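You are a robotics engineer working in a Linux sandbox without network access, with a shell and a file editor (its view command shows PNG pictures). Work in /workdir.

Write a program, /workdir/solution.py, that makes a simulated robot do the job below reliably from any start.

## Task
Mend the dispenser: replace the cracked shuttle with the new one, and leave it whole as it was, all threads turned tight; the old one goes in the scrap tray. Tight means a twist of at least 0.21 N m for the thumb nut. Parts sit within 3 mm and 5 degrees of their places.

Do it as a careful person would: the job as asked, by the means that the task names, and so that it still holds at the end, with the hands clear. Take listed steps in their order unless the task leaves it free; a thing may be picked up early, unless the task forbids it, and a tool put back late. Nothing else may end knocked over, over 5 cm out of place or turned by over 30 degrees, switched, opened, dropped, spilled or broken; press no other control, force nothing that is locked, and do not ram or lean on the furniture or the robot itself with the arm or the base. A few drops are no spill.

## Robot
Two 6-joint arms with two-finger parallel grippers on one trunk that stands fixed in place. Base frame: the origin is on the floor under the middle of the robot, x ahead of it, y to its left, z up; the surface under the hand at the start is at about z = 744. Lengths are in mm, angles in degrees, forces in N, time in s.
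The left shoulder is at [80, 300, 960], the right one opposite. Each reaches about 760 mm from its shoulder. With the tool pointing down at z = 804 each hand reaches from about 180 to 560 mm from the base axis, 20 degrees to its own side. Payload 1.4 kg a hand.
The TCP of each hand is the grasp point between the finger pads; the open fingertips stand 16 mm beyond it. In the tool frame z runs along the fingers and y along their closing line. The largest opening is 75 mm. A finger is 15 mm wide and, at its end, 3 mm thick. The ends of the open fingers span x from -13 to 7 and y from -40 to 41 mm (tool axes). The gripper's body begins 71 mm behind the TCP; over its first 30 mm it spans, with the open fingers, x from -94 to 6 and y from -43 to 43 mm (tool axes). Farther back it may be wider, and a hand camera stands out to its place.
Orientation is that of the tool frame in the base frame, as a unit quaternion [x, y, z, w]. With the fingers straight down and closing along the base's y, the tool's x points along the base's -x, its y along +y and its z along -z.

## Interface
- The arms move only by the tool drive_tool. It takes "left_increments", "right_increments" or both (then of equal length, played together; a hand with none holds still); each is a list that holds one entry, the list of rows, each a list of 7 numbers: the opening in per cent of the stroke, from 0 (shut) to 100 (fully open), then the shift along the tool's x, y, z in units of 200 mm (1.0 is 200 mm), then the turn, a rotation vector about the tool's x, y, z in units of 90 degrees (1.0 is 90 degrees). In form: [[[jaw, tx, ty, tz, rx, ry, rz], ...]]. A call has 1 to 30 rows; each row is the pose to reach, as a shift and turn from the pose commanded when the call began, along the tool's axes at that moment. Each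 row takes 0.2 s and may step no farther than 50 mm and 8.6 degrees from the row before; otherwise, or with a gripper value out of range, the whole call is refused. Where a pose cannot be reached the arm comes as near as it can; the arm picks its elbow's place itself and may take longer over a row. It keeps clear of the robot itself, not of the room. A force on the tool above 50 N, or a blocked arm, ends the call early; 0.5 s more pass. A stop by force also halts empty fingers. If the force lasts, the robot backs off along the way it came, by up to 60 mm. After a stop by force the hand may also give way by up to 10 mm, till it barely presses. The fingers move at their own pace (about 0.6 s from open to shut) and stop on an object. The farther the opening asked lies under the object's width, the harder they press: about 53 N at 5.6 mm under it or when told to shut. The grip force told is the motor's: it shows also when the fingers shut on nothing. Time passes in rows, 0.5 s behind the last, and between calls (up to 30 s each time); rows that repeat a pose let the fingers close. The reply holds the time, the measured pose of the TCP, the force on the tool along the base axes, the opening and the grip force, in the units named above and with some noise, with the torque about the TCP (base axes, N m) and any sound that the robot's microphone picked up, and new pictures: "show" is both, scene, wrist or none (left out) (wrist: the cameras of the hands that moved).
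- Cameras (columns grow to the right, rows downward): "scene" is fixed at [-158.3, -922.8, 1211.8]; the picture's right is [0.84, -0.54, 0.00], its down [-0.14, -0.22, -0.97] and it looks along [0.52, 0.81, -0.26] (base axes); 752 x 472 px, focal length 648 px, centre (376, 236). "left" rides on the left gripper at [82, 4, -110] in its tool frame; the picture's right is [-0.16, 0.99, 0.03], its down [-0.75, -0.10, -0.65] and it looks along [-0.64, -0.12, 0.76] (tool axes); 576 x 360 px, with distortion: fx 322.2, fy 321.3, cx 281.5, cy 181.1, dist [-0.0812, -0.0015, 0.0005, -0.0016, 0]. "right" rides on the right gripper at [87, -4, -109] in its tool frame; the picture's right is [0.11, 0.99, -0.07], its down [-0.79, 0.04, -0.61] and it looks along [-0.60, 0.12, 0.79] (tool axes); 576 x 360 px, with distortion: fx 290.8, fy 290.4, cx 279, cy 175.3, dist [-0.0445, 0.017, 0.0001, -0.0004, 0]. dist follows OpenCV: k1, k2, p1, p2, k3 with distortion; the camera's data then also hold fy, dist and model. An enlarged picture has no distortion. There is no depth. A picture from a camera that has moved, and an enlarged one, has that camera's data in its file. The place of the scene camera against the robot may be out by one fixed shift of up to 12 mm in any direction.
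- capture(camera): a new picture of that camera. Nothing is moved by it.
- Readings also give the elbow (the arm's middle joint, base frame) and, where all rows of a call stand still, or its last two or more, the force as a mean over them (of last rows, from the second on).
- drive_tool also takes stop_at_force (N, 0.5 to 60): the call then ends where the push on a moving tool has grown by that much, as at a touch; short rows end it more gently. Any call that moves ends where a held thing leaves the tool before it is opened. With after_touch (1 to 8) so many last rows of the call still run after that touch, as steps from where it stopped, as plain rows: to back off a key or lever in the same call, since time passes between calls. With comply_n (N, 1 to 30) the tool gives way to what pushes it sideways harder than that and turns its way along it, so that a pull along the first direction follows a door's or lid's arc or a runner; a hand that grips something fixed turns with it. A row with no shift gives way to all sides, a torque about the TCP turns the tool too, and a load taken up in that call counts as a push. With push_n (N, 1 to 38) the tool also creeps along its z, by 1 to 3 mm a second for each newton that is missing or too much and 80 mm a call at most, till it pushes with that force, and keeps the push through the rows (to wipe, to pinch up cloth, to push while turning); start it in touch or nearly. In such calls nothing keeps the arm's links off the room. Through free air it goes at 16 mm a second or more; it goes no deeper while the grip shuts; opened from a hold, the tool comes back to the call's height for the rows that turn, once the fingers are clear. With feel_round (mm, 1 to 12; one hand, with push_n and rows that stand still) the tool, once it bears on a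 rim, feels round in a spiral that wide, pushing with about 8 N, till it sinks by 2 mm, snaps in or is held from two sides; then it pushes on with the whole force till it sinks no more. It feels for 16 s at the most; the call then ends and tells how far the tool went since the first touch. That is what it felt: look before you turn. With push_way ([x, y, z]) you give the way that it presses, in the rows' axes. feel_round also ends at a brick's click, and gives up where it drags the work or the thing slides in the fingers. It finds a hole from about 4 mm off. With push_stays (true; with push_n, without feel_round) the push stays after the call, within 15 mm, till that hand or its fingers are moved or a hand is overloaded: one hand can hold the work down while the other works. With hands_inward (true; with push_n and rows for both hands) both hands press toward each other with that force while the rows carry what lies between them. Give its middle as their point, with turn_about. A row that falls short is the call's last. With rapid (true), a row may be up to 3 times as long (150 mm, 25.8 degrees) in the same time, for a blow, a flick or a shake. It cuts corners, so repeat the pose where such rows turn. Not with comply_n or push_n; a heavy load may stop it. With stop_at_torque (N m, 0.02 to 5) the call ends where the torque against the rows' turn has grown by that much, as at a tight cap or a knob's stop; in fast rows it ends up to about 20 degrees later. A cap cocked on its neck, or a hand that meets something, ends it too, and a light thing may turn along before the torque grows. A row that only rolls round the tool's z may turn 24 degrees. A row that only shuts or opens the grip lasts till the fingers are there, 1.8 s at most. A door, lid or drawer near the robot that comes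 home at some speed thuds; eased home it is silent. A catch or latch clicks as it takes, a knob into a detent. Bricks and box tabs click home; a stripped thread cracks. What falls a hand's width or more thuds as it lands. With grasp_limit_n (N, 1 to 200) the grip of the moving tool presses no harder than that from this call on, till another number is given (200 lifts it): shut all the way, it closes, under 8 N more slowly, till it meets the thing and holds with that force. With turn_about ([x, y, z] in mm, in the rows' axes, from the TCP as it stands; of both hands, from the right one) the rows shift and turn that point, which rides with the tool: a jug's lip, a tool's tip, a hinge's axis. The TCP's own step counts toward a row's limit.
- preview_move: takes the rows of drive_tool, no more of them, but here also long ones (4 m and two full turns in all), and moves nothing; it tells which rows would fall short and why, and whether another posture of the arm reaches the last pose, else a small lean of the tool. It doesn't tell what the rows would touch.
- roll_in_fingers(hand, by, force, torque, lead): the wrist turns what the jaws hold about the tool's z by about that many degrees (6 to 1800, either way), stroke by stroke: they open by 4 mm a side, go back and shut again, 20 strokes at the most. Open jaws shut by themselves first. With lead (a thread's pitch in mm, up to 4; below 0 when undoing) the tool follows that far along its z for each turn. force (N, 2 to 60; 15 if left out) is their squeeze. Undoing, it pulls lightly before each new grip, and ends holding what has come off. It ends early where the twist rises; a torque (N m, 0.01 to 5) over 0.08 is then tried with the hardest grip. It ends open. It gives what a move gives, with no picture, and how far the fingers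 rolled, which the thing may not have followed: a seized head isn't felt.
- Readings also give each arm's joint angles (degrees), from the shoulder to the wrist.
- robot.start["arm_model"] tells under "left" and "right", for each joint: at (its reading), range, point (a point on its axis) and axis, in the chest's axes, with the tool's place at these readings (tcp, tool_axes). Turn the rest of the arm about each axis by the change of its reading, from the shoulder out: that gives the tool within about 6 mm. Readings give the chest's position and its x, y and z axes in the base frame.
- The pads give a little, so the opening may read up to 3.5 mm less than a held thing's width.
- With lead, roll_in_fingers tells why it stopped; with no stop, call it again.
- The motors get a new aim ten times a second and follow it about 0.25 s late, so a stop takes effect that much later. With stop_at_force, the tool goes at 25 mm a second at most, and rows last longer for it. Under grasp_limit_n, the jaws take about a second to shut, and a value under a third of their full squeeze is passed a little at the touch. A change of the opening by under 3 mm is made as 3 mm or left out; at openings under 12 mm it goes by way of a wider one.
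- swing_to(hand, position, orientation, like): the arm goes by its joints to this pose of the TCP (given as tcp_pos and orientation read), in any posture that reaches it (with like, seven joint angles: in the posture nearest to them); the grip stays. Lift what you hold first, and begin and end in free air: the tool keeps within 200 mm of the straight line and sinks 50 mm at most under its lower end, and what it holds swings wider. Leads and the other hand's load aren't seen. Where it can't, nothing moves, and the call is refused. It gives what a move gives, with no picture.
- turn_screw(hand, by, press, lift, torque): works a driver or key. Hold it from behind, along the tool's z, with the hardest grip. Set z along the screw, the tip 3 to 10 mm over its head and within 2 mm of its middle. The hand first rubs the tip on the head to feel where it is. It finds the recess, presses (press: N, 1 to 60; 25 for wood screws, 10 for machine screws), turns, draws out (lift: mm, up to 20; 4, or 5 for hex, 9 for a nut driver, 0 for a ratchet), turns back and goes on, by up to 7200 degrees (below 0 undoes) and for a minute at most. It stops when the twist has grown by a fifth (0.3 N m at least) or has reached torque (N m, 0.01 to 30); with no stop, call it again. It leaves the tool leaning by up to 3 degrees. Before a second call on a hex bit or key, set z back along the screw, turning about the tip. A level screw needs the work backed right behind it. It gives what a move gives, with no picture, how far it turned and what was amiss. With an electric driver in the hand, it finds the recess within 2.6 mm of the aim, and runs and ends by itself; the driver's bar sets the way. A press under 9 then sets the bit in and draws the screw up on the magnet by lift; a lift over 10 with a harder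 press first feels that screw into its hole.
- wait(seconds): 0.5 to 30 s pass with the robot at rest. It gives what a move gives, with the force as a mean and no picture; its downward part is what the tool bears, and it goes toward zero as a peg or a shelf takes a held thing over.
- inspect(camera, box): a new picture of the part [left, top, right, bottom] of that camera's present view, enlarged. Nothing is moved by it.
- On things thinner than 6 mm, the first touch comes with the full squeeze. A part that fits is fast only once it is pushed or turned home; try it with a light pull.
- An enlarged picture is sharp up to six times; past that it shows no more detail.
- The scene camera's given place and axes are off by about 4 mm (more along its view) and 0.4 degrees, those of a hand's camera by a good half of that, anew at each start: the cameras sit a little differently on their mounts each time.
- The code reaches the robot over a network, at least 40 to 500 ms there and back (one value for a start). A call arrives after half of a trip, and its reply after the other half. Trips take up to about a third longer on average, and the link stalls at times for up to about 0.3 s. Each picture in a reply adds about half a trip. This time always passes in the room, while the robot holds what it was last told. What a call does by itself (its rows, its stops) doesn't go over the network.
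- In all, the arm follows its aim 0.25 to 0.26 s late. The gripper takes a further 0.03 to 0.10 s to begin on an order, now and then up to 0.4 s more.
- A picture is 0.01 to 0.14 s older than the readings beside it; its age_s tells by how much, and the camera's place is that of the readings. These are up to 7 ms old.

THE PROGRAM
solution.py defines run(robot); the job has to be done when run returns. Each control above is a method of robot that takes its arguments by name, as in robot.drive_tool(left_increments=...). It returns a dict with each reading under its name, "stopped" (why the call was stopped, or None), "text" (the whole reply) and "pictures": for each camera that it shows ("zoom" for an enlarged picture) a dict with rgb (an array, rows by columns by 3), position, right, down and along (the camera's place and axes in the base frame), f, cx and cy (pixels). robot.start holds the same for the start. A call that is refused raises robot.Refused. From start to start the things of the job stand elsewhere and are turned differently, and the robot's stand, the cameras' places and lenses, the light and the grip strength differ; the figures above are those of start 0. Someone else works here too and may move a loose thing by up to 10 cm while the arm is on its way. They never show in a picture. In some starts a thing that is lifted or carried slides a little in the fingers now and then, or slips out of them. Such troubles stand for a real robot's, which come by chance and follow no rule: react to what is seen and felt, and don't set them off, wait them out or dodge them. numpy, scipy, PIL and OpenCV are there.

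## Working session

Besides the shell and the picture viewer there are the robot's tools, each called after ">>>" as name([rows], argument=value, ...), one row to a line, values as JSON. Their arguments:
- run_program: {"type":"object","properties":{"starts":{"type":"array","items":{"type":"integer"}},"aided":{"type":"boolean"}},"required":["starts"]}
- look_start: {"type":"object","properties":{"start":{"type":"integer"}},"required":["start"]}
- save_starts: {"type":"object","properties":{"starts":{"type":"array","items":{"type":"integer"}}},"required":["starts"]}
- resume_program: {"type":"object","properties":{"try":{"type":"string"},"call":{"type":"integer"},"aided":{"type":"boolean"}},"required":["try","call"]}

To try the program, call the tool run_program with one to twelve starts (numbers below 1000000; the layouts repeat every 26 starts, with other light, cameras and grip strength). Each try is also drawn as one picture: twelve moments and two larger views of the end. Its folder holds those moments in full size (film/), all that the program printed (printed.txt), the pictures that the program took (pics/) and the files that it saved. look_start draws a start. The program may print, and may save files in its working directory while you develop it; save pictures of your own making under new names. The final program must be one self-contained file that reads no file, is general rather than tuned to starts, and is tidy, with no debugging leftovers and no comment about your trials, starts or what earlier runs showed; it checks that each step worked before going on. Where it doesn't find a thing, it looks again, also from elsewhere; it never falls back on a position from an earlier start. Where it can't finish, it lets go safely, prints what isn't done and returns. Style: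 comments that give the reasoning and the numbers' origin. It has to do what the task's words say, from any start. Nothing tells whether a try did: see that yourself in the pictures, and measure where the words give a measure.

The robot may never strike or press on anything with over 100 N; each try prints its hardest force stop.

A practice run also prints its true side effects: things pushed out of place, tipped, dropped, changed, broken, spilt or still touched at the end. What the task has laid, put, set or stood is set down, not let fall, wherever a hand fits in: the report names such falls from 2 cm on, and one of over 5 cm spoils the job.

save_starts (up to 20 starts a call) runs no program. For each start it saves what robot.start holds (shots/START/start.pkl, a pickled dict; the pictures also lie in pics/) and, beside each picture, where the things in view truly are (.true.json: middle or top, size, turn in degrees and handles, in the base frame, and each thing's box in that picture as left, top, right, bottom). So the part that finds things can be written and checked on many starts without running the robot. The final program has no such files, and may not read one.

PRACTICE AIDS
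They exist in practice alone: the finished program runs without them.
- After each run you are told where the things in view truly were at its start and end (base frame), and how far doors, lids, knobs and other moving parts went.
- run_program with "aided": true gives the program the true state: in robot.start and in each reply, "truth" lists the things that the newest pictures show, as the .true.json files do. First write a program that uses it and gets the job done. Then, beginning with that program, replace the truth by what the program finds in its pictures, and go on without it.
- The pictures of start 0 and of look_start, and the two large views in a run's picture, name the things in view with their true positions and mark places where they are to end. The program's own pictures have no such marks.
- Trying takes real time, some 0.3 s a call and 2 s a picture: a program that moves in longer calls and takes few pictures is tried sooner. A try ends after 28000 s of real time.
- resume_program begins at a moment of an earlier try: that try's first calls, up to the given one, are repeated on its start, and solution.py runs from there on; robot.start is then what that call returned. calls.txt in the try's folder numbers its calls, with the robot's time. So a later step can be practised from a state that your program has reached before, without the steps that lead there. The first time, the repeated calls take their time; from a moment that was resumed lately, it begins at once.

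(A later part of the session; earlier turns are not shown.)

>>> run_program(starts=[1,2,5,6,9,12,13,14,17,24], aided=true)

```text
start 1: the program ran to its end; ended at 68 s after 35 calls; force stops 0; side effects: none; picture: runs/012_start1/film.png
truly, at the start (base frame, mm): dispenser base middle [506.0, 147.0, 816.0], turned -97.0 degrees; shuttle middle [642.0, 201.0, 752.0], turned 18.0 degrees; guide plate middle [511.0, 146.0, 805.0], turned -97.0 degrees; pink hopper cone middle [511.0, 146.0, 814.0], turned -97.0 degrees; hopper tube middle [511.0, 146.0, 842.0], turned -97.0 degrees; top plate middle [511.0, 146.0, 885.0], turned -97.0 degrees; thumb nut middle [517.0, 194.0, 890.0], turned -97.0 degrees; thumb nut middle [506.0, 99.0, 890.0], turned -97.0 degrees; cracked shuttle middle [514.0, 146.0, 800.0], turned -97.0 degrees; scrap tray top [542.0, -167.0, 742.0], turned -73.0 degrees; scrap tray middle [542.0, -167.0, 753.0], turned -73.0 degrees; folded pink t-shirt middle [499.0, -558.0, 768.0], turned -89.0 degrees; folded pink t-shirt middle [503.0, -565.0, 748.0], turned -91.0 degrees
truly, at the end (base frame, mm): dispenser base middle [506.0, 147.0, 816.0], turned -97.0 degrees; shuttle middle [642.0, 201.0, 752.0], turned 18.0 degrees; guide plate middle [511.0, 146.0, 805.0], turned -97.0 degrees; pink hopper cone middle [511.0, 146.0, 814.0], turned -97.0 degrees; hopper tube middle [511.0, 146.0, 842.0], turned -97.0 degrees; top plate middle [511.0, 146.0, 885.0], turned -97.0 degrees; thumb nut middle [517.0, 194.0, 890.0], turned -97.0 degrees; thumb nut middle [506.0, 99.0, 890.0], turned -97.0 degrees; cracked shuttle middle [514.0, 146.0, 800.0], turned -97.0 degrees; scrap tray top [542.0, -167.0, 742.0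], turned -73.0 degrees; scrap tray middle [542.0, -167.0, 753.0], turned -73.0 degrees; dispenser leaflet middle [818.0, 26.0, 872.0], turned -90.0 degrees

start 2: the program ran to its end; ended at 78 s after 35 calls; force stops 0; side effects: none; picture: runs/012_start2/film.png
truly, at the start (base frame, mm): dispenser base middle [535.0, 145.0, 823.0], turned -127.0 degrees; shuttle middle [527.0, -105.0, 761.0], turned -94.0 degrees; guide plate middle [539.0, 142.0, 812.0], turned -127.0 degrees; pink hopper cone middle [539.0, 142.0, 821.0], turned -127.0 degrees; top plate middle [539.0, 142.0, 890.0], turned -127.0 degrees; thumb nut middle [567.0, 179.0, 895.0], turned -127.0 degrees; thumb nut middle [511.0, 106.0, 895.0], turned -127.0 degrees; cracked shuttle middle [541.0, 141.0, 807.0], turned -127.0 degrees; scrap tray top [512.0, -236.0, 751.0], turned -87.0 degrees; scrap tray middle [512.0, -236.0, 762.0], turned -87.0 degrees; folded pink t-shirt middle [473.0, -671.0, 777.0], turned -88.0 degrees; folded pink t-shirt middle [477.0, -678.0, 757.0], turned -90.0 degrees; spinner leaflet middle [779.0, 358.0, 870.0], turned 91.0 degrees; dispenser leaflet middle [776.0, -73.0, 870.0], turned -81.0 degrees; kit leaflet middle [773.0, -516.0, 870.0], turned 110.0 degrees
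truly, at the end (base frame, mm): dispenser base middle [535.0, 145.0, 823.0], turned -127.0 degrees; shuttle middle [527.0, -105.0, 761.0], turned -94.0 degrees; guide plate middle [539.0, 142.0, 812.0], turned -127.0 degrees; pink hopper cone middle [539.0, 142.0, 821.0], turned -127.0 degrees; hopper tube middle [539.0, 142.0, 848.0], turned -127.0 degrees; top plate middle [539.0, 142.0, 890.0], turned -127.0 degrees; thumb nut middle [567.0, 179.0, 895.0], turned -127.0 degrees; thumb nut middle [511.0, 106.0, 895.0], turned -127.0 degrees; cracked shuttle middle [541.0, 141.0, 807.0], turned -127.0 degrees; scrap tray top [512.0, -236.0, 751.0], turned -87.0 degrees; scrap tray middle [512.0, -236.0, 762.0], turned -87.0 degrees; dispenser leaflet middle [776.0, -73.0, 870.0], turned -81.0 degrees; folded pink t-shirt middle [473.0, -671.0, 777.0], turned -88.0 degrees; folded pink t-shirt middle [477.0, -678.0, 757.0], turned -90.0 degrees; kit leaflet middle [773.0, -516.0, 870.0], turned 110.0 degrees

start 5: the program ran to its end; ended at 69 s after 35 calls; force stops 0; side effects: none; picture: runs/012_start5/film.png
truly, at the start (base frame, mm): dispenser base middle [486.0, 252.0, 826.0], turned -143.0 degrees; shuttle middle [437.0, -6.0, 764.0], turned 146.0 degrees; guide plate middle [489.0, 248.0, 815.0], turned -143.0 degrees; pink hopper cone middle [489.0, 248.0, 824.0], turned -143.0 degrees; hopper tube middle [489.0, 248.0, 852.0], turned -143.0 degrees; top plate middle [489.0, 248.0, 894.0], turned -143.0 degrees; thumb nut middle [526.0, 276.0, 899.0], turned -143.0 degrees; thumb nut middle [451.0, 220.0, 899.0], turned -143.0 degrees; cracked shuttle middle [490.0, 245.0, 810.0], turned -143.0 degrees; scrap tray middle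 [540.0, -163.0, 765.0], turned -73.0 degrees; folded pink t-shirt middle [534.0, -556.0, 780.0], turned -83.0 degrees; folded pink t-shirt middle [539.0, -563.0, 760.0], turned -85.0 degrees; spinner leaflet middle [744.0, 496.0, 883.0], turned 96.0 degrees
truly, at the end (base frame, mm): dispenser base middle [486.0, 252.0, 826.0], turned -143.0 degrees; shuttle middle [437.0, -6.0, 764.0], turned 146.0 degrees; guide plate middle [489.0, 248.0, 815.0], turned -143.0 degrees; pink hopper cone middle [489.0, 248.0, 824.0], turned -143.0 degrees; hopper tube middle [489.0, 248.0, 852.0], turned -143.0 degrees; top plate middle [489.0, 248.0, 894.0], turned -143.0 degrees; thumb nut middle [526.0, 276.0, 899.0], turned -143.0 degrees; thumb nut middle [451.0, 220.0, 899.0], turned -143.0 degrees; cracked shuttle middle [490.0, 245.0, 810.0], turned -143.0 degrees; scrap tray top [540.0, -163.0, 754.0], turned -73.0 degrees; dispenser leaflet middle [788.0, 56.0, 883.0], turned -83.0 degrees; scrap tray middle [540.0, -163.0, 765.0], turned -73.0 degrees

start 6: the program ran to its end; ended at 72 s after 35 calls; force stops 0; side effects: none; picture: runs/012_start6/film.png
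truly, at the start (base frame, mm): dispenser base middle [536.0, 95.0, 812.0], turned -64.0 degrees; shuttle middle [355.0, 50.0, 748.0], turned -162.0 degrees; guide plate middle [541.0, 97.0, 801.0], turned -64.0 degrees; pink hopper cone middle [541.0, 97.0, 810.0], turned -64.0 degrees; hopper tube middle [541.0, 97.0, 839.0], turned -64.0 degrees; top plate middle [541.0, 97.0, 882.0], turned -64.0 degrees; thumb nut middle [519.0, 140.0, 887.0], turned -64.0 degrees; thumb nut middle [562.0, 54.0, 887.0], turned -64.0 degrees; cracked shuttle middle [543.0, 98.0, 796.0], turned -64.0 degrees; scrap tray top [476.0, -212.0, 737.0], turned -99.0 degrees; scrap tray middle [476.0, -212.0, 748.0], turned -99.0 degrees
truly, at the end (base frame, mm): dispenser base middle [536.0, 95.0, 812.0], turned -64.0 degrees; shuttle middle [355.0, 50.0, 748.0], turned -162.0 degrees; guide plate middle [541.0, 97.0, 801.0], turned -64.0 degrees; pink hopper cone middle [541.0, 97.0, 810.0], turned -64.0 degrees; hopper tube middle [541.0, 97.0, 839.0], turned -64.0 degrees; top plate middle [541.0, 97.0, 882.0], turned -64.0 degrees; thumb nut middle [519.0, 140.0, 887.0], turned -64.0 degrees; thumb nut middle [562.0, 54.0, 887.0], turned -64.0 degrees; cracked shuttle middle [543.0, 98.0, 796.0], turned -64.0 degrees; scrap tray top [476.0, -212.0, 737.0], turned -99.0 degrees; scrap tray middle [476.0, -212.0, 748.0], turned -99.0 degrees; dispenser leaflet middle [774.0, -1.0, 858.0], turned -87.0 degrees

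start 9: the program ran to its end; ended at 68 s after 35 calls; force stops 0; side effects: none; picture: runs/012_start9/film.png
truly, at the start (base frame, mm): dispenser base middle [461.0, 255.0, 830.0], turned -4.0 degrees; shuttle middle [582.0, 75.0, 764.0], turned -7.0 degrees; guide plate middle [462.0, 260.0, 819.0], turned -4.0 degrees; pink hopper cone middle [462.0, 260.0, 828.0], turned -4.0 degrees; hopper tube middle [462.0, 260.0, 857.0], turned -4.0 degrees; top plate middle [462.0, 260.0, 901.0], turned -4.0 degrees; thumb nut middle [413.0, 264.0, 906.0], turned -4.0 degrees; thumb nut middle [510.0, 256.0, 906.0], turned -4.0 degrees; cracked shuttle middle [462.0, 263.0, 813.0], turned -4.0 degrees; scrap tray top [425.0, 19.0, 753.0], turned -104.0 degrees; folded pink t-shirt middle [469.0, -579.0, 779.0], turned -88.0 degrees; folded pink t-shirt middle [473.0, -587.0, 759.0], turned -90.0 degrees; scrap tray middle [425.0, 19.0, 763.0], turned -104.0 degrees
truly, at the end (base frame, mm): dispenser base middle [461.0, 255.0, 830.0], turned -4.0 degrees; shuttle middle [582.0, 75.0, 764.0], turned -7.0 degrees; guide plate middle [462.0, 260.0, 819.0], turned -4.0 degrees; pink hopper cone middle [462.0, 260.0, 828.0], turned -4.0 degrees; hopper tube middle [462.0, 260.0, 857.0], turned -4.0 degrees; top plate middle [462.0, 260.0, 901.0], turned -4.0 degrees; thumb nut middle [413.0, 264.0, 906.0], turned -4.0 degrees; thumb nut middle [510.0, 256.0, 906.0], turned -4.0 degrees; cracked shuttle middle [462.0, 263.0, 813.0], turned -4.0 degrees; scrap tray top [425.0, 19.0, 753.0], turned -104.0 degrees; scrap tray middle [425.0, 19.0, 763.0], turned -104.0 degrees; dispenser leaflet middle [779.0, 10.0, 885.0], turned -89.0 degrees

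start 12: the program ran to its end; ended at 69 s after 35 calls; force stops 0; side effects: none; picture: runs/012_start12/film.png
truly, at the start (base frame, mm): dispenser base middle [405.0, 291.0, 811.0], turned -101.0 degrees; shuttle middle [353.0, 110.0, 748.0], turned 133.0 degrees; guide plate middle [410.0, 290.0, 800.0], turned -101.0 degrees; pink hopper cone middle [410.0, 290.0, 809.0], turned -101.0 degrees; hopper tube middle [410.0, 290.0, 837.0], turned -101.0 degrees; top plate middle [410.0, 290.0, 880.0], turned -101.0 degrees; thumb nut middle [420.0, 336.0, 885.0], turned -101.0 degrees; thumb nut middle [401.0, 244.0, 885.0], turned -101.0 degrees; cracked shuttle middle [413.0, 289.0, 795.0], turned -101.0 degrees; scrap tray top [399.0, -139.0, 738.0], turned -106.0 degrees; scrap tray middle [399.0, -139.0, 750.0], turned -106.0 degrees; folded pink t-shirt middle [331.0, -562.0, 764.0], turned -91.0 degrees; folded pink t-shirt middle [335.0, -569.0, 744.0], turned -94.0 degrees; kit leaflet middle [657.0, -464.0, 872.0], turned 94.0 degrees; dispenser leaflet middle [676.0, 8.0, 872.0], turned -92.0 degrees
truly, at the end (base frame, mm): dispenser base middle [405.0, 291.0, 811.0], turned -101.0 degrees; shuttle middle [353.0, 110.0, 748.0], turned 133.0 degrees; guide plate middle [410.0, 290.0, 800.0], turned -101.0 degrees; pink hopper cone middle [410.0, 290.0, 809.0], turned -101.0 degrees; hopper tube middle [410.0, 290.0, 837.0], turned -101.0 degrees; top plate middle [410.0, 290.0, 880.0], turned -101.0 degrees; thumb nut middle [420.0, 336.0, 885.0], turned -101.0 degrees; thumb nut middle [401.0, 244.0, 885.0], turned -101.0 degrees; cracked shuttle middle [413.0, 289.0, 795.0], turned -101.0 degrees; scrap tray top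 [399.0, -139.0, 738.0], turned -106.0 degrees; scrap tray middle [399.0, -139.0, 750.0], turned -106.0 degrees; kit leaflet middle [657.0, -464.0, 872.0], turned 94.0 degrees; dispenser leaflet middle [676.0, 8.0, 872.0], turned -92.0 degrees

start 13: the program ran to its end; ended at 76 s after 35 calls; force stops 0; side effects: none; picture: runs/012_start13/film.png
truly, at the start (base frame, mm): dispenser base middle [465.0, 57.0, 833.0], turned -35.0 degrees; shuttle middle [626.0, -78.0, 765.0], turned 130.0 degrees; guide plate middle [468.0, 61.0, 821.0], turned -35.0 degrees; pink hopper cone middle [468.0, 61.0, 831.0], turned -35.0 degrees; hopper tube middle [468.0, 61.0, 861.0], turned -35.0 degrees; top plate middle [468.0, 61.0, 906.0], turned -35.0 degrees; thumb nut middle [426.0, 90.0, 912.0], turned -35.0 degrees; thumb nut middle [509.0, 33.0, 912.0], turned -35.0 degrees; cracked shuttle middle [469.0, 64.0, 816.0], turned -35.0 degrees; scrap tray top [712.0, -135.0, 754.0], turned -41.0 degrees; spinner leaflet middle [532.0, 503.0, 888.0], turned 130.0 degrees; scrap tray middle [712.0, -135.0, 764.0], turned -41.0 degrees; dispenser leaflet middle [812.0, 163.0, 888.0], turned -50.0 degrees
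truly, at the end (base frame, mm): dispenser base middle [465.0, 57.0, 833.0], turned -35.0 degrees; shuttle middle [626.0, -78.0, 765.0], turned 130.0 degrees; guide plate middle [468.0, 61.0, 821.0], turned -35.0 degrees; pink hopper cone middle [468.0, 61.0, 831.0], turned -35.0 degrees; hopper tube middle [468.0, 61.0, 861.0], turned -35.0 degrees; top plate middle [468.0, 61.0, 906.0], turned -35.0 degrees; thumb nut middle [426.0, 90.0, 912.0], turned -35.0 degrees; thumb nut middle [509.0, 33.0, 912.0], turned -35.0 degrees; cracked shuttle middle [469.0, 64.0, 816.0], turned -35.0 degrees; scrap tray top [712.0, -135.0, 754.0], turned -41.0 degrees; scrap tray middle [712.0, -135.0, 764.0], turned -41.0 degrees; dispenser leaflet middle [812.0, 163.0, 888.0], turned -50.0 degrees; spinner leaflet middle [532.0, 503.0, 888.0], turned 130.0 degrees

start 14: the program ran to its end; ended at 70 s after 35 calls; force stops 0; side effects: none; picture: runs/012_start14/film.png
truly, at the start (base frame, mm): dispenser base middle [457.0, 240.0, 825.0], turned -174.0 degrees; shuttle middle [416.0, 52.0, 757.0], turned 97.0 degrees; guide plate middle [458.0, 234.0, 814.0], turned -174.0 degrees; pink hopper cone middle [458.0, 234.0, 823.0], turned -174.0 degrees; hopper tube middle [458.0, 234.0, 853.0], turned -174.0 degrees; top plate middle [458.0, 234.0, 899.0], turned -174.0 degrees; thumb nut middle [509.0, 240.0, 905.0], turned -174.0 degrees; thumb nut middle [407.0, 228.0, 905.0], turned -174.0 degrees; cracked shuttle middle [458.0, 231.0, 808.0], turned -174.0 degrees; scrap tray top [458.0, -101.0, 745.0], turned -110.0 degrees; folded pink t-shirt middle [364.0, -532.0, 771.0], turned -94.0 degrees; folded pink t-shirt middle [367.0, -539.0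, 751.0], turned -96.0 degrees; scrap tray middle [458.0, -101.0, 756.0], turned -110.0 degrees; kit leaflet middle [648.0, -426.0, 875.0], turned 130.0 degrees
truly, at the end (base frame, mm): dispenser base middle [457.0, 240.0, 825.0], turned -174.0 degrees; shuttle middle [416.0, 52.0, 757.0], turned 97.0 degrees; guide plate middle [458.0, 234.0, 814.0], turned -174.0 degrees; pink hopper cone middle [458.0, 234.0, 823.0], turned -174.0 degrees; hopper tube middle [458.0, 234.0, 853.0], turned -174.0 degrees; top plate middle [458.0, 234.0, 899.0], turned -174.0 degrees; thumb nut middle [509.0, 240.0, 905.0], turned -174.0 degrees; thumb nut middle [407.0, 228.0, 905.0], turned -174.0 degrees; cracked shuttle middle [458.0, 231.0, 808.0], turned -174.0 degrees; scrap tray top [458.0, -101.0, 745.0], turned -110.0 degrees; scrap tray middle [458.0, -101.0, 756.0], turned -110.0 degrees; kit leaflet middle [648.0, -426.0, 875.0], turned 130.0 degrees; folded pink t-shirt middle [364.0, -532.0, 771.0], turned -94.0 degrees; folded pink t-shirt middle [367.0, -539.0, 751.0], turned -96.0 degrees; dispenser leaflet middle [733.0, 22.0, 875.0], turned -95.0 degrees

start 17: the program ran to its end; ended at 72 s after 35 calls; force stops 0; side effects: none; picture: runs/012_start17/film.png
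truly, at the start (base frame, mm): dispenser base middle [434.0, 78.0, 824.0], turned -106.0 degrees; shuttle middle [532.0, -74.0, 752.0], turned -75.0 degrees; guide plate middle [440.0, 76.0, 812.0], turned -106.0 degrees; pink hopper cone middle [440.0, 76.0, 822.0], turned -106.0 degrees; hopper tube middle [440.0, 76.0, 853.0], turned -106.0 degrees; top plate middle [440.0, 76.0, 901.0], turned -106.0 degrees; thumb nut middle [454.0, 128.0, 907.0], turned -106.0 degrees; thumb nut middle [425.0, 25.0, 907.0], turned -106.0 degrees; cracked shuttle middle [443.0, 75.0, 805.0], turned -106.0 degrees; scrap tray top [642.0, -152.0, 740.0], turned -51.0 degrees; spinner leaflet middle [402.0, 483.0, 872.0], turned 135.0 degrees; scrap tray middle [642.0, -152.0, 751.0], turned -51.0 degrees; dispenser leaflet middle [710.0, 169.0, 872.0], turned -45.0 degrees
truly, at the end (base frame, mm): dispenser base middle [434.0, 78.0, 824.0], turned -106.0 degrees; shuttle middle [532.0, -74.0, 752.0], turned -75.0 degrees; guide plate middle [440.0, 76.0, 812.0], turned -106.0 degrees; pink hopper cone middle [440.0, 76.0, 822.0], turned -106.0 degrees; hopper tube middle [440.0, 76.0, 853.0], turned -106.0 degrees; top plate middle [440.0, 76.0, 901.0], turned -106.0 degrees; thumb nut middle [454.0, 128.0, 907.0], turned -106.0 degrees; thumb nut middle [425.0, 25.0, 907.0], turned -106.0 degrees; cracked shuttle middle [443.0, 75.0, 805.0], turned -106.0 degrees; scrap tray top [642.0, -152.0, 740.0], turned -51.0 degrees; scrap tray middle [642.0, -152.0, 751.0], turned -51.0 degrees; spinner leaflet middle [402.0, 483.0, 872.0], turned 135.0 degrees; dispenser leaflet middle [710.0, 169.0, 872.0], turned -45.0 degrees

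start 24: the program ran to its end; ended at 74 s after 35 calls; force stops 0; side effects: none; picture: runs/012_start24/film.png
truly, at the start (base frame, mm): dispenser base middle [522.0, 117.0, 812.0], turned -136.0 degrees; shuttle middle [403.0, -13.0, 747.0], turned 160.0 degrees; guide plate middle [526.0, 113.0, 801.0], turned -136.0 degrees; pink hopper cone middle [526.0, 113.0, 811.0], turned -136.0 degrees; hopper tube middle [526.0, 113.0, 839.0], turned -136.0 degrees; top plate middle [526.0, 113.0, 883.0], turned -136.0 degrees; thumb nut middle [561.0, 147.0, 889.0], turned -136.0 degrees; thumb nut middle [490.0, 79.0, 889.0], turned -136.0 degrees; cracked shuttle middle [528.0, 111.0, 796.0], turned -136.0 degrees; scrap tray top [319.0, -152.0, 736.0], turned -142.0 degrees; scrap tray middle [319.0, -152.0, 748.0], turned -142.0 degrees; dispenser leaflet middle [619.0, -247.0, 871.0], turned -139.0 degrees; kit leaflet middle [276.0, -573.0, 871.0], turned 15.0 degrees
truly, at the end (base frame, mm): dispenser base middle [522.0, 117.0, 812.0], turned -136.0 degrees; shuttle middle [403.0, -13.0, 747.0], turned 160.0 degrees; guide plate middle [526.0, 113.0, 801.0], turned -136.0 degrees; pink hopper cone middle [526.0, 113.0, 811.0], turned -136.0 degrees; hopper tube middle [526.0, 113.0, 839.0], turned -136.0 degrees; top plate middle [526.0, 113.0, 883.0], turned -136.0 degrees; thumb nut middle [561.0, 147.0, 889.0], turned -136.0 degrees; thumb nut middle [490.0, 79.0, 889.0], turned -136.0 degrees; cracked shuttle middle [528.0, 111.0, 796.0], turned -136.0 degrees; scrap tray top [319.0, -152.0, 736.0], turned -142.0 degrees; scrap tray middle [319.0, -152.0, 748.0], turned -142.0 degrees; dispenser leaflet middle [619.0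, -247.0, 871.0], turned -139.0 degrees
```

```bash
cd /workdir && ls && ls lib src tools runs | head -120 && wc -l lib/*.py src/*.py
```

```text
lib
pics
runs
shots
solution.py
src
start0
summ.py
tools
lib:
a_geometry.py
b_shapes.py
c_vision.py
d_arm.py
debug.py

runs:
003_start1
003_start4
004_start12
004_start21
004_start8
005_start16
005_start23
006_start23
007_start23
009_start16
010_start16
010_start2
010_start23
011_start23
012_start1
012_start12
012_start13
012_start14
012_start17
012_start2
012_start24
012_start5
012_start6
012_start9

src:
e1.py
e2.py
e2lib.py
e3.py
e4.py
e4m.py
e5.py
e5m.py
e6m.py
e7m.py
explib.py
kin.py
vis.py

tools:
a1.py
a2.py
a3.py
a4.py
ak.py
brief.py
build.py
build_exp.sh
ds010.py
geo2.py
geo3.py
geo4.py
geom.py
ident.py
lg.sh
mont.py
sol.py
truth.py
  151 lib/a_geometry.py
  120 lib/b_shapes.py
  179 lib/c_vision.py
  163 lib/d_arm.py
   48 lib/debug.py
   31 src/e1.py
   24 src/e2.py
   28 src/e2lib.py
   25 src/e3.py
   45 src/e4.py
   25 src/e4m.py
  124 src/e5.py
   16 src/e5m.py
  108 src/e6m.py
   20 src/e7m.py
   35 src/explib.py
   56 src/kin.py
  113 src/vis.py
 1311 total
```

```bash
cd /workdir && cat lib/a_geometry.py lib/b_shapes.py
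```

```text
import itertools
import math

import cv2
import numpy as np
from scipy.optimize import least_squares
from scipy.spatial.transform import Rotation


class Trouble(Exception):
    """A step did not work; the text says what was seen or felt."""


# ---------------------------------------------------------------------------
# Poses (4 x 4 matrices, mm and degrees)
# ---------------------------------------------------------------------------

def rot(vector):
    return Rotation.from_rotvec(np.radians(vector)).as_matrix()


def rotvec(R):
    return np.degrees(Rotation.from_matrix(R[:3, :3]).as_rotvec())


def about(axis, angle):
    """Rotation about x (0), y (1) or z (2)."""
    c, s = math.cos(math.radians(angle)), math.sin(math.radians(angle))
    i, j = (axis + 1) % 3, (axis + 2) % 3
    R = np.eye(3)
    R[i, i], R[i, j], R[j, i], R[j, j] = c, -s, s, c
    return R


def pose(R, p=(0, 0, 0)):
    T = np.eye(4)
    T[:3, :3], T[:3, 3] = R, p
    return T


def shift(x=0., y=0., z=0.):
    return pose(np.eye(3), (x, y, z))


def upright(p, yaw):
    return pose(about(2, yaw), p)


def inv(T):
    return pose(T[:3, :3].T, -T[:3, :3].T @ T[:3, 3])


def apply(T, points):
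    return np.asarray(points, float) @ T[:3, :3].T + T[:3, 3]


def nudged(T, step, pivot=None):
    """T shifted by step[:3] and turned by step[3:] about a pivot (its own origin if none)."""
    pivot = T[:3, 3] if pivot is None else pivot
    R = rot(step[3:])
    return pose(R @ T[:3, :3], R @ (T[:3, 3] - pivot) + pivot + step[:3])


def offset(T, goal):
    """The step that nudged() needs to bring T to the goal."""
    return np.r_[goal[:3, 3] - T[:3, 3], rotvec(goal[:3, :3] @ T[:3, :3].T)]


def norm(v):
    return float(np.linalg.norm(v))


def wrap(angle):
    return (angle + 180) % 360 - 180


def bearing(v):
    return math.degrees(math.atan2(v[1], v[0]))


def lean(T):
    """Angle of the z axis from upright."""
    return math.degrees(math.acos(np.clip(T[2, 2], -1, 1)))


def hand_axes(heading, tilt):
    """Tool axes with a level closing line, the fingers tilted from straight down toward the heading."""
    return about(2, heading) @ about(1, 180 - tilt)


# ---------------------------------------------------------------------------
# Kinematics
# ---------------------------------------------------------------------------

class Linkage:
    """Closed-form kinematics of an arm, with the lengths and ranges of robot.start["arm_model"].

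    The six angles are: azimuth, three pitches (each 0 when straight on), wrist yaw, roll.
    """

    def __init__(self, start, side):
        model = start["arm_model"][side]
        point, axis = np.array(model["point"]), np.array(model["axis"])
        wrist = point[5] + axis[5] * ((point[6] - point[5]) @ axis[5])
        self.root = np.r_[point[0, :2], point[1, 2] + start["chest position"][2]]
        self.crank = norm((point[1] - point[0])[:2])
        self.lengths = [norm(point[3] - point[1]), norm(point[4] - point[3]), norm(wrist - point[4])]
        self.hand = np.array(model["tool_axes"]) @ (model["tcp"] - wrist) * [1, 0, 1]
        # The forearm is cranked, so the elbow's and the wrist's readings differ from the plain bends.
        upper, fore = point[3] - point[1], point[4] - point[3]
        cranked = model["at"][3] - math.degrees(math.acos(upper @ fore / norm(upper) / norm(fore)))
        span = np.array(model["range"])
        turn = np.abs(span[0]).min()
        self.limits = np.array([[-turn, turn], span[1], [0, span[3, 1] - cranked],
                                span[4] + cranked, span[5] - 90, span[6]])

    def frames(self, q):
        """Poses of shoulder, elbow, wrist pitch joint, wrist point and tool."""
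        R = about(2, q[0])
        p = self.root + self.crank * R[:, 0]
        chain = []
        for angle, length in zip(q[1:4], self.lengths):
            R = R @ about(1, angle)
            chain.append(pose(R, p))
            p = p + length * R[:, 2]
        chain.append(pose(R, p))
        R = R @ about(0, q[4]) @ about(2, q[5])
        return chain + [pose(R, p + R @ self.hand)]

    def tool(self, q):
        return self.frames(q)[-1]

    def angles(self, T):
        """Joint angles for a tool pose. Beyond reach the elbow's comes out below zero."""
        upper, fore, link = self.lengths
        w = T[:3, 3] - T[:3, :3] @ self.hand - self.root
        azimuth = bearing(w)
        R = about(2, -azimuth) @ T[:3, :3]
        pitch = math.atan2(R[0, 2], R[2, 2]) % (2 * math.pi)
        out = math.hypot(w[0], w[1]) - self.crank - link * math.sin(pitch)
        up = w[2] - link * math.cos(pitch)
        c = (out ** 2 + up ** 2 - upper ** 2 - fore ** 2) / (2 * upper * fore)
        elbow = math.acos(max(c, -1)) if c < 1 else -math.sqrt(2 * (c - 1))
        shoulder = math.atan2(out, up) - math.atan2(fore * math.sin(elbow), upper + fore * math.cos(elbow))
        return np.r_[azimuth, np.degrees([shoulder, elbow, pitch - shoulder - elbow,
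                                          math.asin(np.clip(-R[1, 2], -1, 1)), math.atan2(R[1, 0], R[1, 1])])]

    def slack(self, q):
        """Degrees left to the nearest end. A nearly straight elbow counts as near an end."""
        room = np.minimum(q - self.limits[:, 0], self.limits[:, 1] - q)
        return min(room.min(), (q[2] - 12) / 2)
# ---------------------------------------------------------------------------
# Shapes
# ---------------------------------------------------------------------------

def disc(radius, x=0., y=0.):
    a = np.linspace(0, 2 * np.pi, 32, endpoint=False)
    return np.c_[x + radius * np.cos(a), y + radius * np.sin(a)]


def rect(x0, x1, y0, y1, corner=0.):
    middles = [(x1 - corner, y1 - corner), (x0 + corner, y1 - corner),
               (x0 + corner, y0 + corner), (x1 - corner, y0 + corner)]
    if not corner:
        return np.array(middles, float)
    arcs = [np.radians(90 * k + np.linspace(0, 90, 4)) for k in range(4)]
    return np.vstack([m + corner * np.c_[np.cos(a), np.sin(a)] for m, a in zip(middles, arcs)])


class Prism:
    """An upright convex prism. A hole shows only its mouth and hides nothing."""

    def __init__(self, outline, low, high, hole=False, seam=True):
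        self.low, self.high, self.hole, self.seam = low, high, hole, seam
        ahead = np.roll(outline, -1, 0)
        side = ahead - outline
        self.normal = np.c_[side[:, 1], -side[:, 0]] / np.linalg.norm(side, axis=1)[:, None]
        self.reach = (self.normal * outline).sum(1)
        self.sharp = (self.normal * np.roll(self.normal, 1, 0)).sum(1) < 0.6
        one = np.ones(len(outline))
        self.planes = np.vstack([np.c_[self.normal, 0 * one], [0, 0, -1], [0, 0, 1]])
        self.levels = np.r_[self.reach, -low, high]
        # Edges in the order: lower rim, upper rim, uprights.
        self.starts = np.vstack([np.c_[outline, low * one], np.c_[outline, high * one], np.c_[outline, low * one]])
        self.ends = np.vstack([np.c_[ahead, low * one], np.c_[ahead, high * one], np.c_[outline, high * one]])
        self.middle = self.starts[:2 * len(one)].mean(0)
        self.radius = np.linalg.norm(self.starts - self.middle, axis=1).max()

    def shown(self, eye):
        """Which edges are creases or outlines as seen from the eye."""
        front = (self.normal @ eye[:2] > self.reach) & (not self.hole)
        return np.r_[(front & self.seam) | (eye[2] < self.low), front | (eye[2] > self.high),
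                     (front != np.roll(front, 1)) | (front & self.sharp)]

    def hides(self, eye, rays, grow):
        """Which of the lines from the eye to eye + ray pass through the prism."""
        to = self.middle - eye
        near = to @ to - (rays @ to) ** 2 / (rays * rays).sum(1) < (self.radius + 2 * abs(grow)) ** 2
        if near.any():
            rate = rays[near] @ self.planes.T
            t = (self.levels + grow - self.planes @ eye) / np.where(rate == 0, 1e-9, rate)
            enter, leave = np.where(rate < 0, t, 0).max(1), np.where(rate >= 0, t, 1).min(1)
            near[near] = np.maximum(enter, 0) < np.minimum(leave, 1)
        return near


class Body:
    """A rigid thing made of prisms, at some multiple of their size."""

    def __init__(self, prisms, size=1.):
        self.prisms, self.size = prisms, size
        self.starts = np.vstack([p.starts for p in prisms]) * size
        self.spans = np.vstack([p.ends for p in prisms]) * size - self.starts

    def edges(self, eye, step):
        """Points and directions along the edges that face the eye, a visual angle `step` apart."""
        on = np.concatenate([p.shown(eye / self.size) for p in self.prisms])
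        starts, spans = self.starts[on], self.spans[on]
        to = starts + spans / 2 - eye
        angle = np.linalg.norm(np.cross(spans, to), axis=1) / (to * to).sum(1)
        total = np.r_[0, np.cumsum(angle)]
        at = np.arange(step / 2, total[-1], step)
        i = np.searchsorted(total, at, "right") - 1
        return (starts[i] + ((at - total[i]) / angle[i])[:, None] * spans[i],
                spans[i] / np.linalg.norm(spans[i], axis=1)[:, None])

    def hides(self, eye, points, grow):
        eye, hidden = eye / self.size, np.zeros(len(points), bool)
        rays = points / self.size - eye
        for prism in self.prisms:
            if not prism.hole:
                hidden |= prism.hides(eye, rays, grow)
        return hidden

    def blocks(self):
        return [p.starts[:2 * len(p.reach)] * self.size for p in self.prisms if not p.hole]


class Parts:
    """The dispenser's parts. The figures are the product's proportions, measured in enlarged pictures
    and stated for a plate length of 126 mm; `size` is this specimen's multiple of that.

    Dispenser frame: origin on the table under the hopper, x along the plates, y away from the bead cup.
    A nut's origin is the middle of its underside, a shuttle's the point of its underside that
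    belongs under the hopper.
    """

    def __init__(self, size):
        self.size = size
        rods = [Prism(disc(2.9, x), 66.5, 163.6) for x in (-50, 50)]
        plate = rect(-63, 63, -26, 26, 5.4)
        self.rods = [Body([rod], size) for rod in rods]
        self.base = Body([Prism(rect(-66.7, 66.7, -86.8, 75.6), 3.5, 9.8),
                          Prism(rect(-29.7, 29.7, -78.4, -26), 9.8, 21.7),
                          Prism(rect(-27.4, 27.4, -76, -27), 9.8, 21.7, hole=True),
                          Prism(rect(-62.8, 62.8, -25.9, 72), 9.8, 49.6),
                          Prism(rect(-62.8, -16.9, -25.9, 72), 49.6, 66.5, seam=False),
                          Prism(rect(16.9, 62.8, -25.9, 72), 49.6, 66.5, seam=False)] + rods, size)
        self.guide = Body([Prism(plate, 66.6, 74.6)], size)
        self.tube = Body([Prism(disc(24.5), 74.6, 144.9)], size)
        self.top = Body([Prism(plate, 144.9, 152.6), Prism(disc(8.8), 152.6, 170.1)], size)
        self.nut = Body([Prism(disc(8), 0, 4), Prism(disc(12.5), 4, 15),
                         Prism(disc(3.6), 0, 15, hole=True)], size)
        self.shuttle = Body([Prism(rect(-16, 16, -46, 66), 0, 15.8),
                             Prism(rect(-15.6, 15.6, -59.5, -46.2), 0.3, 29.4),
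                             Prism(rect(-15.9, 15.9, 58.2, 66), 15.8, 27.5, seam=False),
                             Prism(disc(6), 0, 15.8, hole=True)], size)
        self.rod_x = [-50 * size, 50 * size]
        self.rod_top = 164 * size
        self.nut_seat = 152.6 * size
        self.channel_floor = 50 * size
```

```bash
cd /workdir && cat lib/c_vision.py
```

```text
# ---------------------------------------------------------------------------
# Pictures, and fitting shapes to their edges
# ---------------------------------------------------------------------------

class View:
    """A picture with its lens. `camera` is its pose, `clear` marks the pixels that no hand covers."""

    def __init__(self, picture):
        self.rgb = np.asarray(picture["rgb"], np.uint8)
        u, _, vt = np.linalg.svd(np.array([picture["right"], picture["down"], picture["along"]], float).T)
        self.camera = pose(u @ vt, picture["position"])
        self.focal = np.array([picture["f"], picture.get("fy", picture["f"])], float)
        self.centre = np.array([picture["cx"], picture["cy"]], float) - 0.5  # to pixel indices
        self.lens = np.array(picture.get("dist", np.zeros(5)), float)
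        self.height, self.width = self.rgb.shape[:2]
        self.clear = np.ones((self.height, self.width), np.uint8)
        # The square root lets edges in shadow count about as much as lit ones.
        self.tone = 16 * np.sqrt(cv2.GaussianBlur(self.rgb.astype(np.float32), (0, 0), 0.6) + 10)

    def project(self, points):
        p = apply(inv(self.camera), points)
        x, y = (p[..., k] / np.maximum(p[..., 2], 1.) for k in (0, 1))
        k1, k2, p1, p2, k3 = self.lens
        r = np.minimum(x * x + y * y, 2.)  # the lens formula folds back outside the picture
        g = 1 + r * (k1 + r * (k2 + r * k3))
        xy = np.clip(x * y, -1, 1)
        return np.stack([x * g + 2 * p1 * xy + p2 * (r + 2 * np.minimum(x * x, 2)),
                         y * g + 2 * p2 * xy + p1 * (r + 2 * np.minimum(y * y, 2))], -1) * self.focal + self.centre

    def rays(self, pixels):
        K = np.array([[self.focal[0], 0, self.centre[0]], [0, self.focal[1], self.centre[1]], [0, 0, 1]])
        xy = cv2.undistortPoints(np.array(pixels, float).reshape(-1, 1, 2), K, self.lens).reshape(-1, 2)
        rays = np.c_[xy, np.ones(len(xy))] @ self.camera[:3, :3].T
        return rays / np.linalg.norm(rays, axis=1)[:, None]

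    def on_level(self, pixels, z):
        """Where the pixels' rays meet a level plane (very far off if they don't)."""
        rays, eye = self.rays(pixels), self.camera[:3, 3]
        return eye + rays * ((z - eye[2]) / np.minimum(rays[:, 2], -1e-3))[:, None]

    def paint(self, mask, corners, value):
        """Fill the outline of a convex block into a mask."""
        corners = corners[apply(inv(self.camera), corners)[:, 2] > 5]
        if len(corners) > 2:
            cv2.fillConvexPoly(mask, cv2.convexHull(np.round(self.project(corners)).astype(np.int32)), value)

    def sees(self, pixels):
        inside = (pixels > 3).all(-1) & (pixels < [self.width - 4, self.height - 4]).all(-1)
        at = np.round(pixels[inside]).astype(int)
        inside[inside] = self.clear[at[:, 1], at[:, 0]] > 0
        return inside

    def across(self, points, directions):
        """Pixels of edge points, and the unit normals of the edges there."""
        pixels = self.project(points)
        along = self.project(points + 0.2 * directions) - pixels
        along /= np.maximum(np.linalg.norm(along, axis=1), 1e-9)[:, None]
        return pixels, np.c_[-along[:, 1], along[:, 0]]

    def profiles(self, pixels, normals, reach):
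        """The colours across edge points, every half pixel, averaged a little along the edges."""
        steps = np.arange(-reach - 1, reach + 1.01, 0.5)
        line = pixels[:, None] + steps[:, None] * normals[:, None]
        along = (normals[:, ::-1] * [1, -1])[:, None]
        return steps, sum(cv2.remap(self.tone, (line + a * along).astype(np.float32), None, cv2.INTER_CUBIC,
                                    borderMode=cv2.BORDER_REPLICATE) for a in (-1.5, 0, 1.5)) / 3

    def edges_near(self, pixels, normals, reach):
        """Distance and strength of the four strongest edges within reach of each point."""
        steps, colours = self.profiles(pixels, normals, reach)
        change = colours[:, 2:] - colours[:, :-2]
        grey = change.mean(2, keepdims=True)
        return peaks(steps[1:-1], np.sqrt(grey[..., 0] ** 2 + 1.5 * ((change - grey) ** 2).sum(2)), 4)

    def edge_field(self):
        """For each pixel, (cos, sin) of twice the gradient's angle, fading to 0 where there is no edge."""
        smooth = cv2.GaussianBlur(self.tone, (0, 0), 1.)
        gx, gy = cv2.Sobel(smooth, -1, 1, 0) / 8, cv2.Sobel(smooth, -1, 0, 1) / 8
        xx, xy, yy = (gx * gx).sum(2), (gx * gy).sum(2), (gy * gy).sum(2)
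        # Dividing by the strongest gradient nearby keeps the ridges narrow.
        scale = self.clear / (cv2.dilate(xx + yy, np.ones((5, 5))) + 12)
        return cv2.GaussianBlur(np.dstack([(xx - yy) * scale, 2 * xy * scale]), (0, 0), 1.3)


def peaks(steps, strength, count):
    """The highest peaks in each row, placed between the samples by a parabola. Under 2 is grain."""
    a, b, c = strength[:, :-2], strength[:, 1:-1], strength[:, 2:]
    height = np.where((b > a) & (b >= c) & (b > 2), b, 0)
    place = steps[1:-1] + np.clip(0.25 * (a - c) / np.minimum(a - 2 * b + c, -1e-6), -0.5, 0.5)
    best = np.argsort(-height, 1)[:, :count]
    return np.take_along_axis(place, best, 1), np.take_along_axis(height, best, 1)


def doubled(normals):
    return np.c_[normals[:, 0] ** 2 - normals[:, 1] ** 2, 2 * normals[:, 0] * normals[:, 1]]


def outline(view, bodies, others=(), gap=3.):
    """Points, pixels and normals of the edges of placed bodies, [(body, pose)], that a view should show."""
    eye = view.camera[:3, 3]
    found = [(T, *body.edges(apply(inv(T), eye), gap / view.focal[0])) for body, T in bodies]
    points = np.vstack([apply(T, p) for T, p, _ in found])
    pixels, normals = view.across(points, np.vstack([d @ T[:3, :3].T for T, _, d in found]))
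    keep = view.sees(pixels)
    # A body is shrunk a hair so as not to hide its own edges.
    for group, grow in ((bodies, -0.15), (others, -0.15)):
        for body, T in group:
            keep[keep] = ~body.hides(apply(inv(T), eye), apply(inv(T), points[keep]), grow)
    return points[keep], pixels[keep], normals[keep]


def slide(view, bodies, others, reach):
    """Slide an outline over the picture; returns the shift in space at which it matches best."""
    points, pixels, normals = outline(view, bodies, others, 4.)
    if len(pixels) < 10:
        return np.zeros(3)
    field = np.pad(view.edge_field(), ((reach, reach), (reach, reach), (0, 0)))
    side = 2 * reach + 1
    match = sum(field[v:v + side, u:u + side] @ d
                for (u, v), d in zip(np.round(pixels).astype(int), doubled(normals).astype(np.float32)))
    row, column = np.unravel_index(match.argmax(), match.shape)
    depth = np.median(apply(inv(view.camera), points)[:, 2])
    return view.camera[:3, :2] @ (np.array([column - reach, row - reach]) / view.focal) * depth


def fit(views, bodies, T, doubt, others=(), pivot=None, reaches=(8, 5, 3, 2, 1.5)):
    """Move the frame T, which carries bodies [(body, pose in T)], until their edges lie on the pictures'.

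    doubt: how far T may be off (three shifts, and three turns about the pivot, in its own axes).
    Returns the new T and the share of edge points that found an edge within a pixel.
    """
    pivot = T[:3, 3] if pivot is None else pivot
    start, moved, share = T, np.zeros(6), 0.
    axes = np.kron(np.eye(2), T[:3, :3])
    stiffness = axes / np.square(doubt) @ axes.T
    for reach in reaches:
        rates, places, heights = [], [], []
        for view in views:
            points, pixels, normals = outline(view, [(b, T @ P) for b, P in bodies], others)
            if len(points):
                rate = np.stack([((view.project(points + 0.1 * e) - pixels) * normals).sum(1)
                                 for e in np.eye(3)], 1) * 10
                rates.append(np.c_[rate, np.radians(np.cross(points - pivot - moved[:3], rate))])
                place, height = view.edges_near(pixels, normals, reach)
                places.append(place)
                heights.append(np.minimum(height, 15))
        if sum(map(len, rates)) < 12:
            return T, 0.
        J, place, height = np.vstack(rates), np.vstack(places), np.vstack(heights)
        step = np.zeros(6)
        # Each point is drawn to all edges near it, less and less widely, so that stray edges lose their pull.
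        for width in np.maximum(0.5 * reach * 0.85 ** np.arange(6), 0.5):
            miss = place - (J @ step)[:, None]
            pull = height * np.exp(-0.5 * (miss / width) ** 2)
            total = pull.sum(1) + 1e-9
            # Neighbouring points err alike, so about six of them count as one measurement.
            weight = total / (total + 3) / (6 * width ** 2)
            step += np.linalg.solve(J.T @ (J * weight[:, None]) + stiffness,
                                    J.T @ (weight * (pull * miss).sum(1) / total) - stiffness @ (moved + step))
        moved += step
        T = nudged(start, moved, pivot)
        share = float(((np.abs(place - (J @ step)[:, None]) < 1) & (height > 3)).any(1).mean())
    return T, share


def search(views, bodies, T, doubt, others=(), pivot=None, reach=30, scale=1.):
    """fit() from several first guesses, since parallel edges can trap a single one.

    reach: how many pixels the outline may be off in the first view; scale: its enlargement.
    """
    def attempt(guess):
        return fit(views, bodies, guess, doubt, others, pivot, np.array([7, 4, 2.5]) * scale)

    moved = shift(*slide(views[0], [(b, T @ P) for b, P in bodies], others, reach)) @ T
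    best = max(attempt(T), attempt(moved), key=lambda found: found[1])
    # The distance is what a picture tells least well.
    away = 0.02 * (apply(best[0], bodies[0][0].starts.mean(0)) - views[0].camera[:3, 3])
    best = max([best] + [attempt(shift(*sign * away) @ best[0]) for sign in (-1, 1)], key=lambda found: found[1])
    return fit(views, bodies, best[0], doubt, others, pivot, (4 * scale, 2.5 * scale, 2, 1.5))
```

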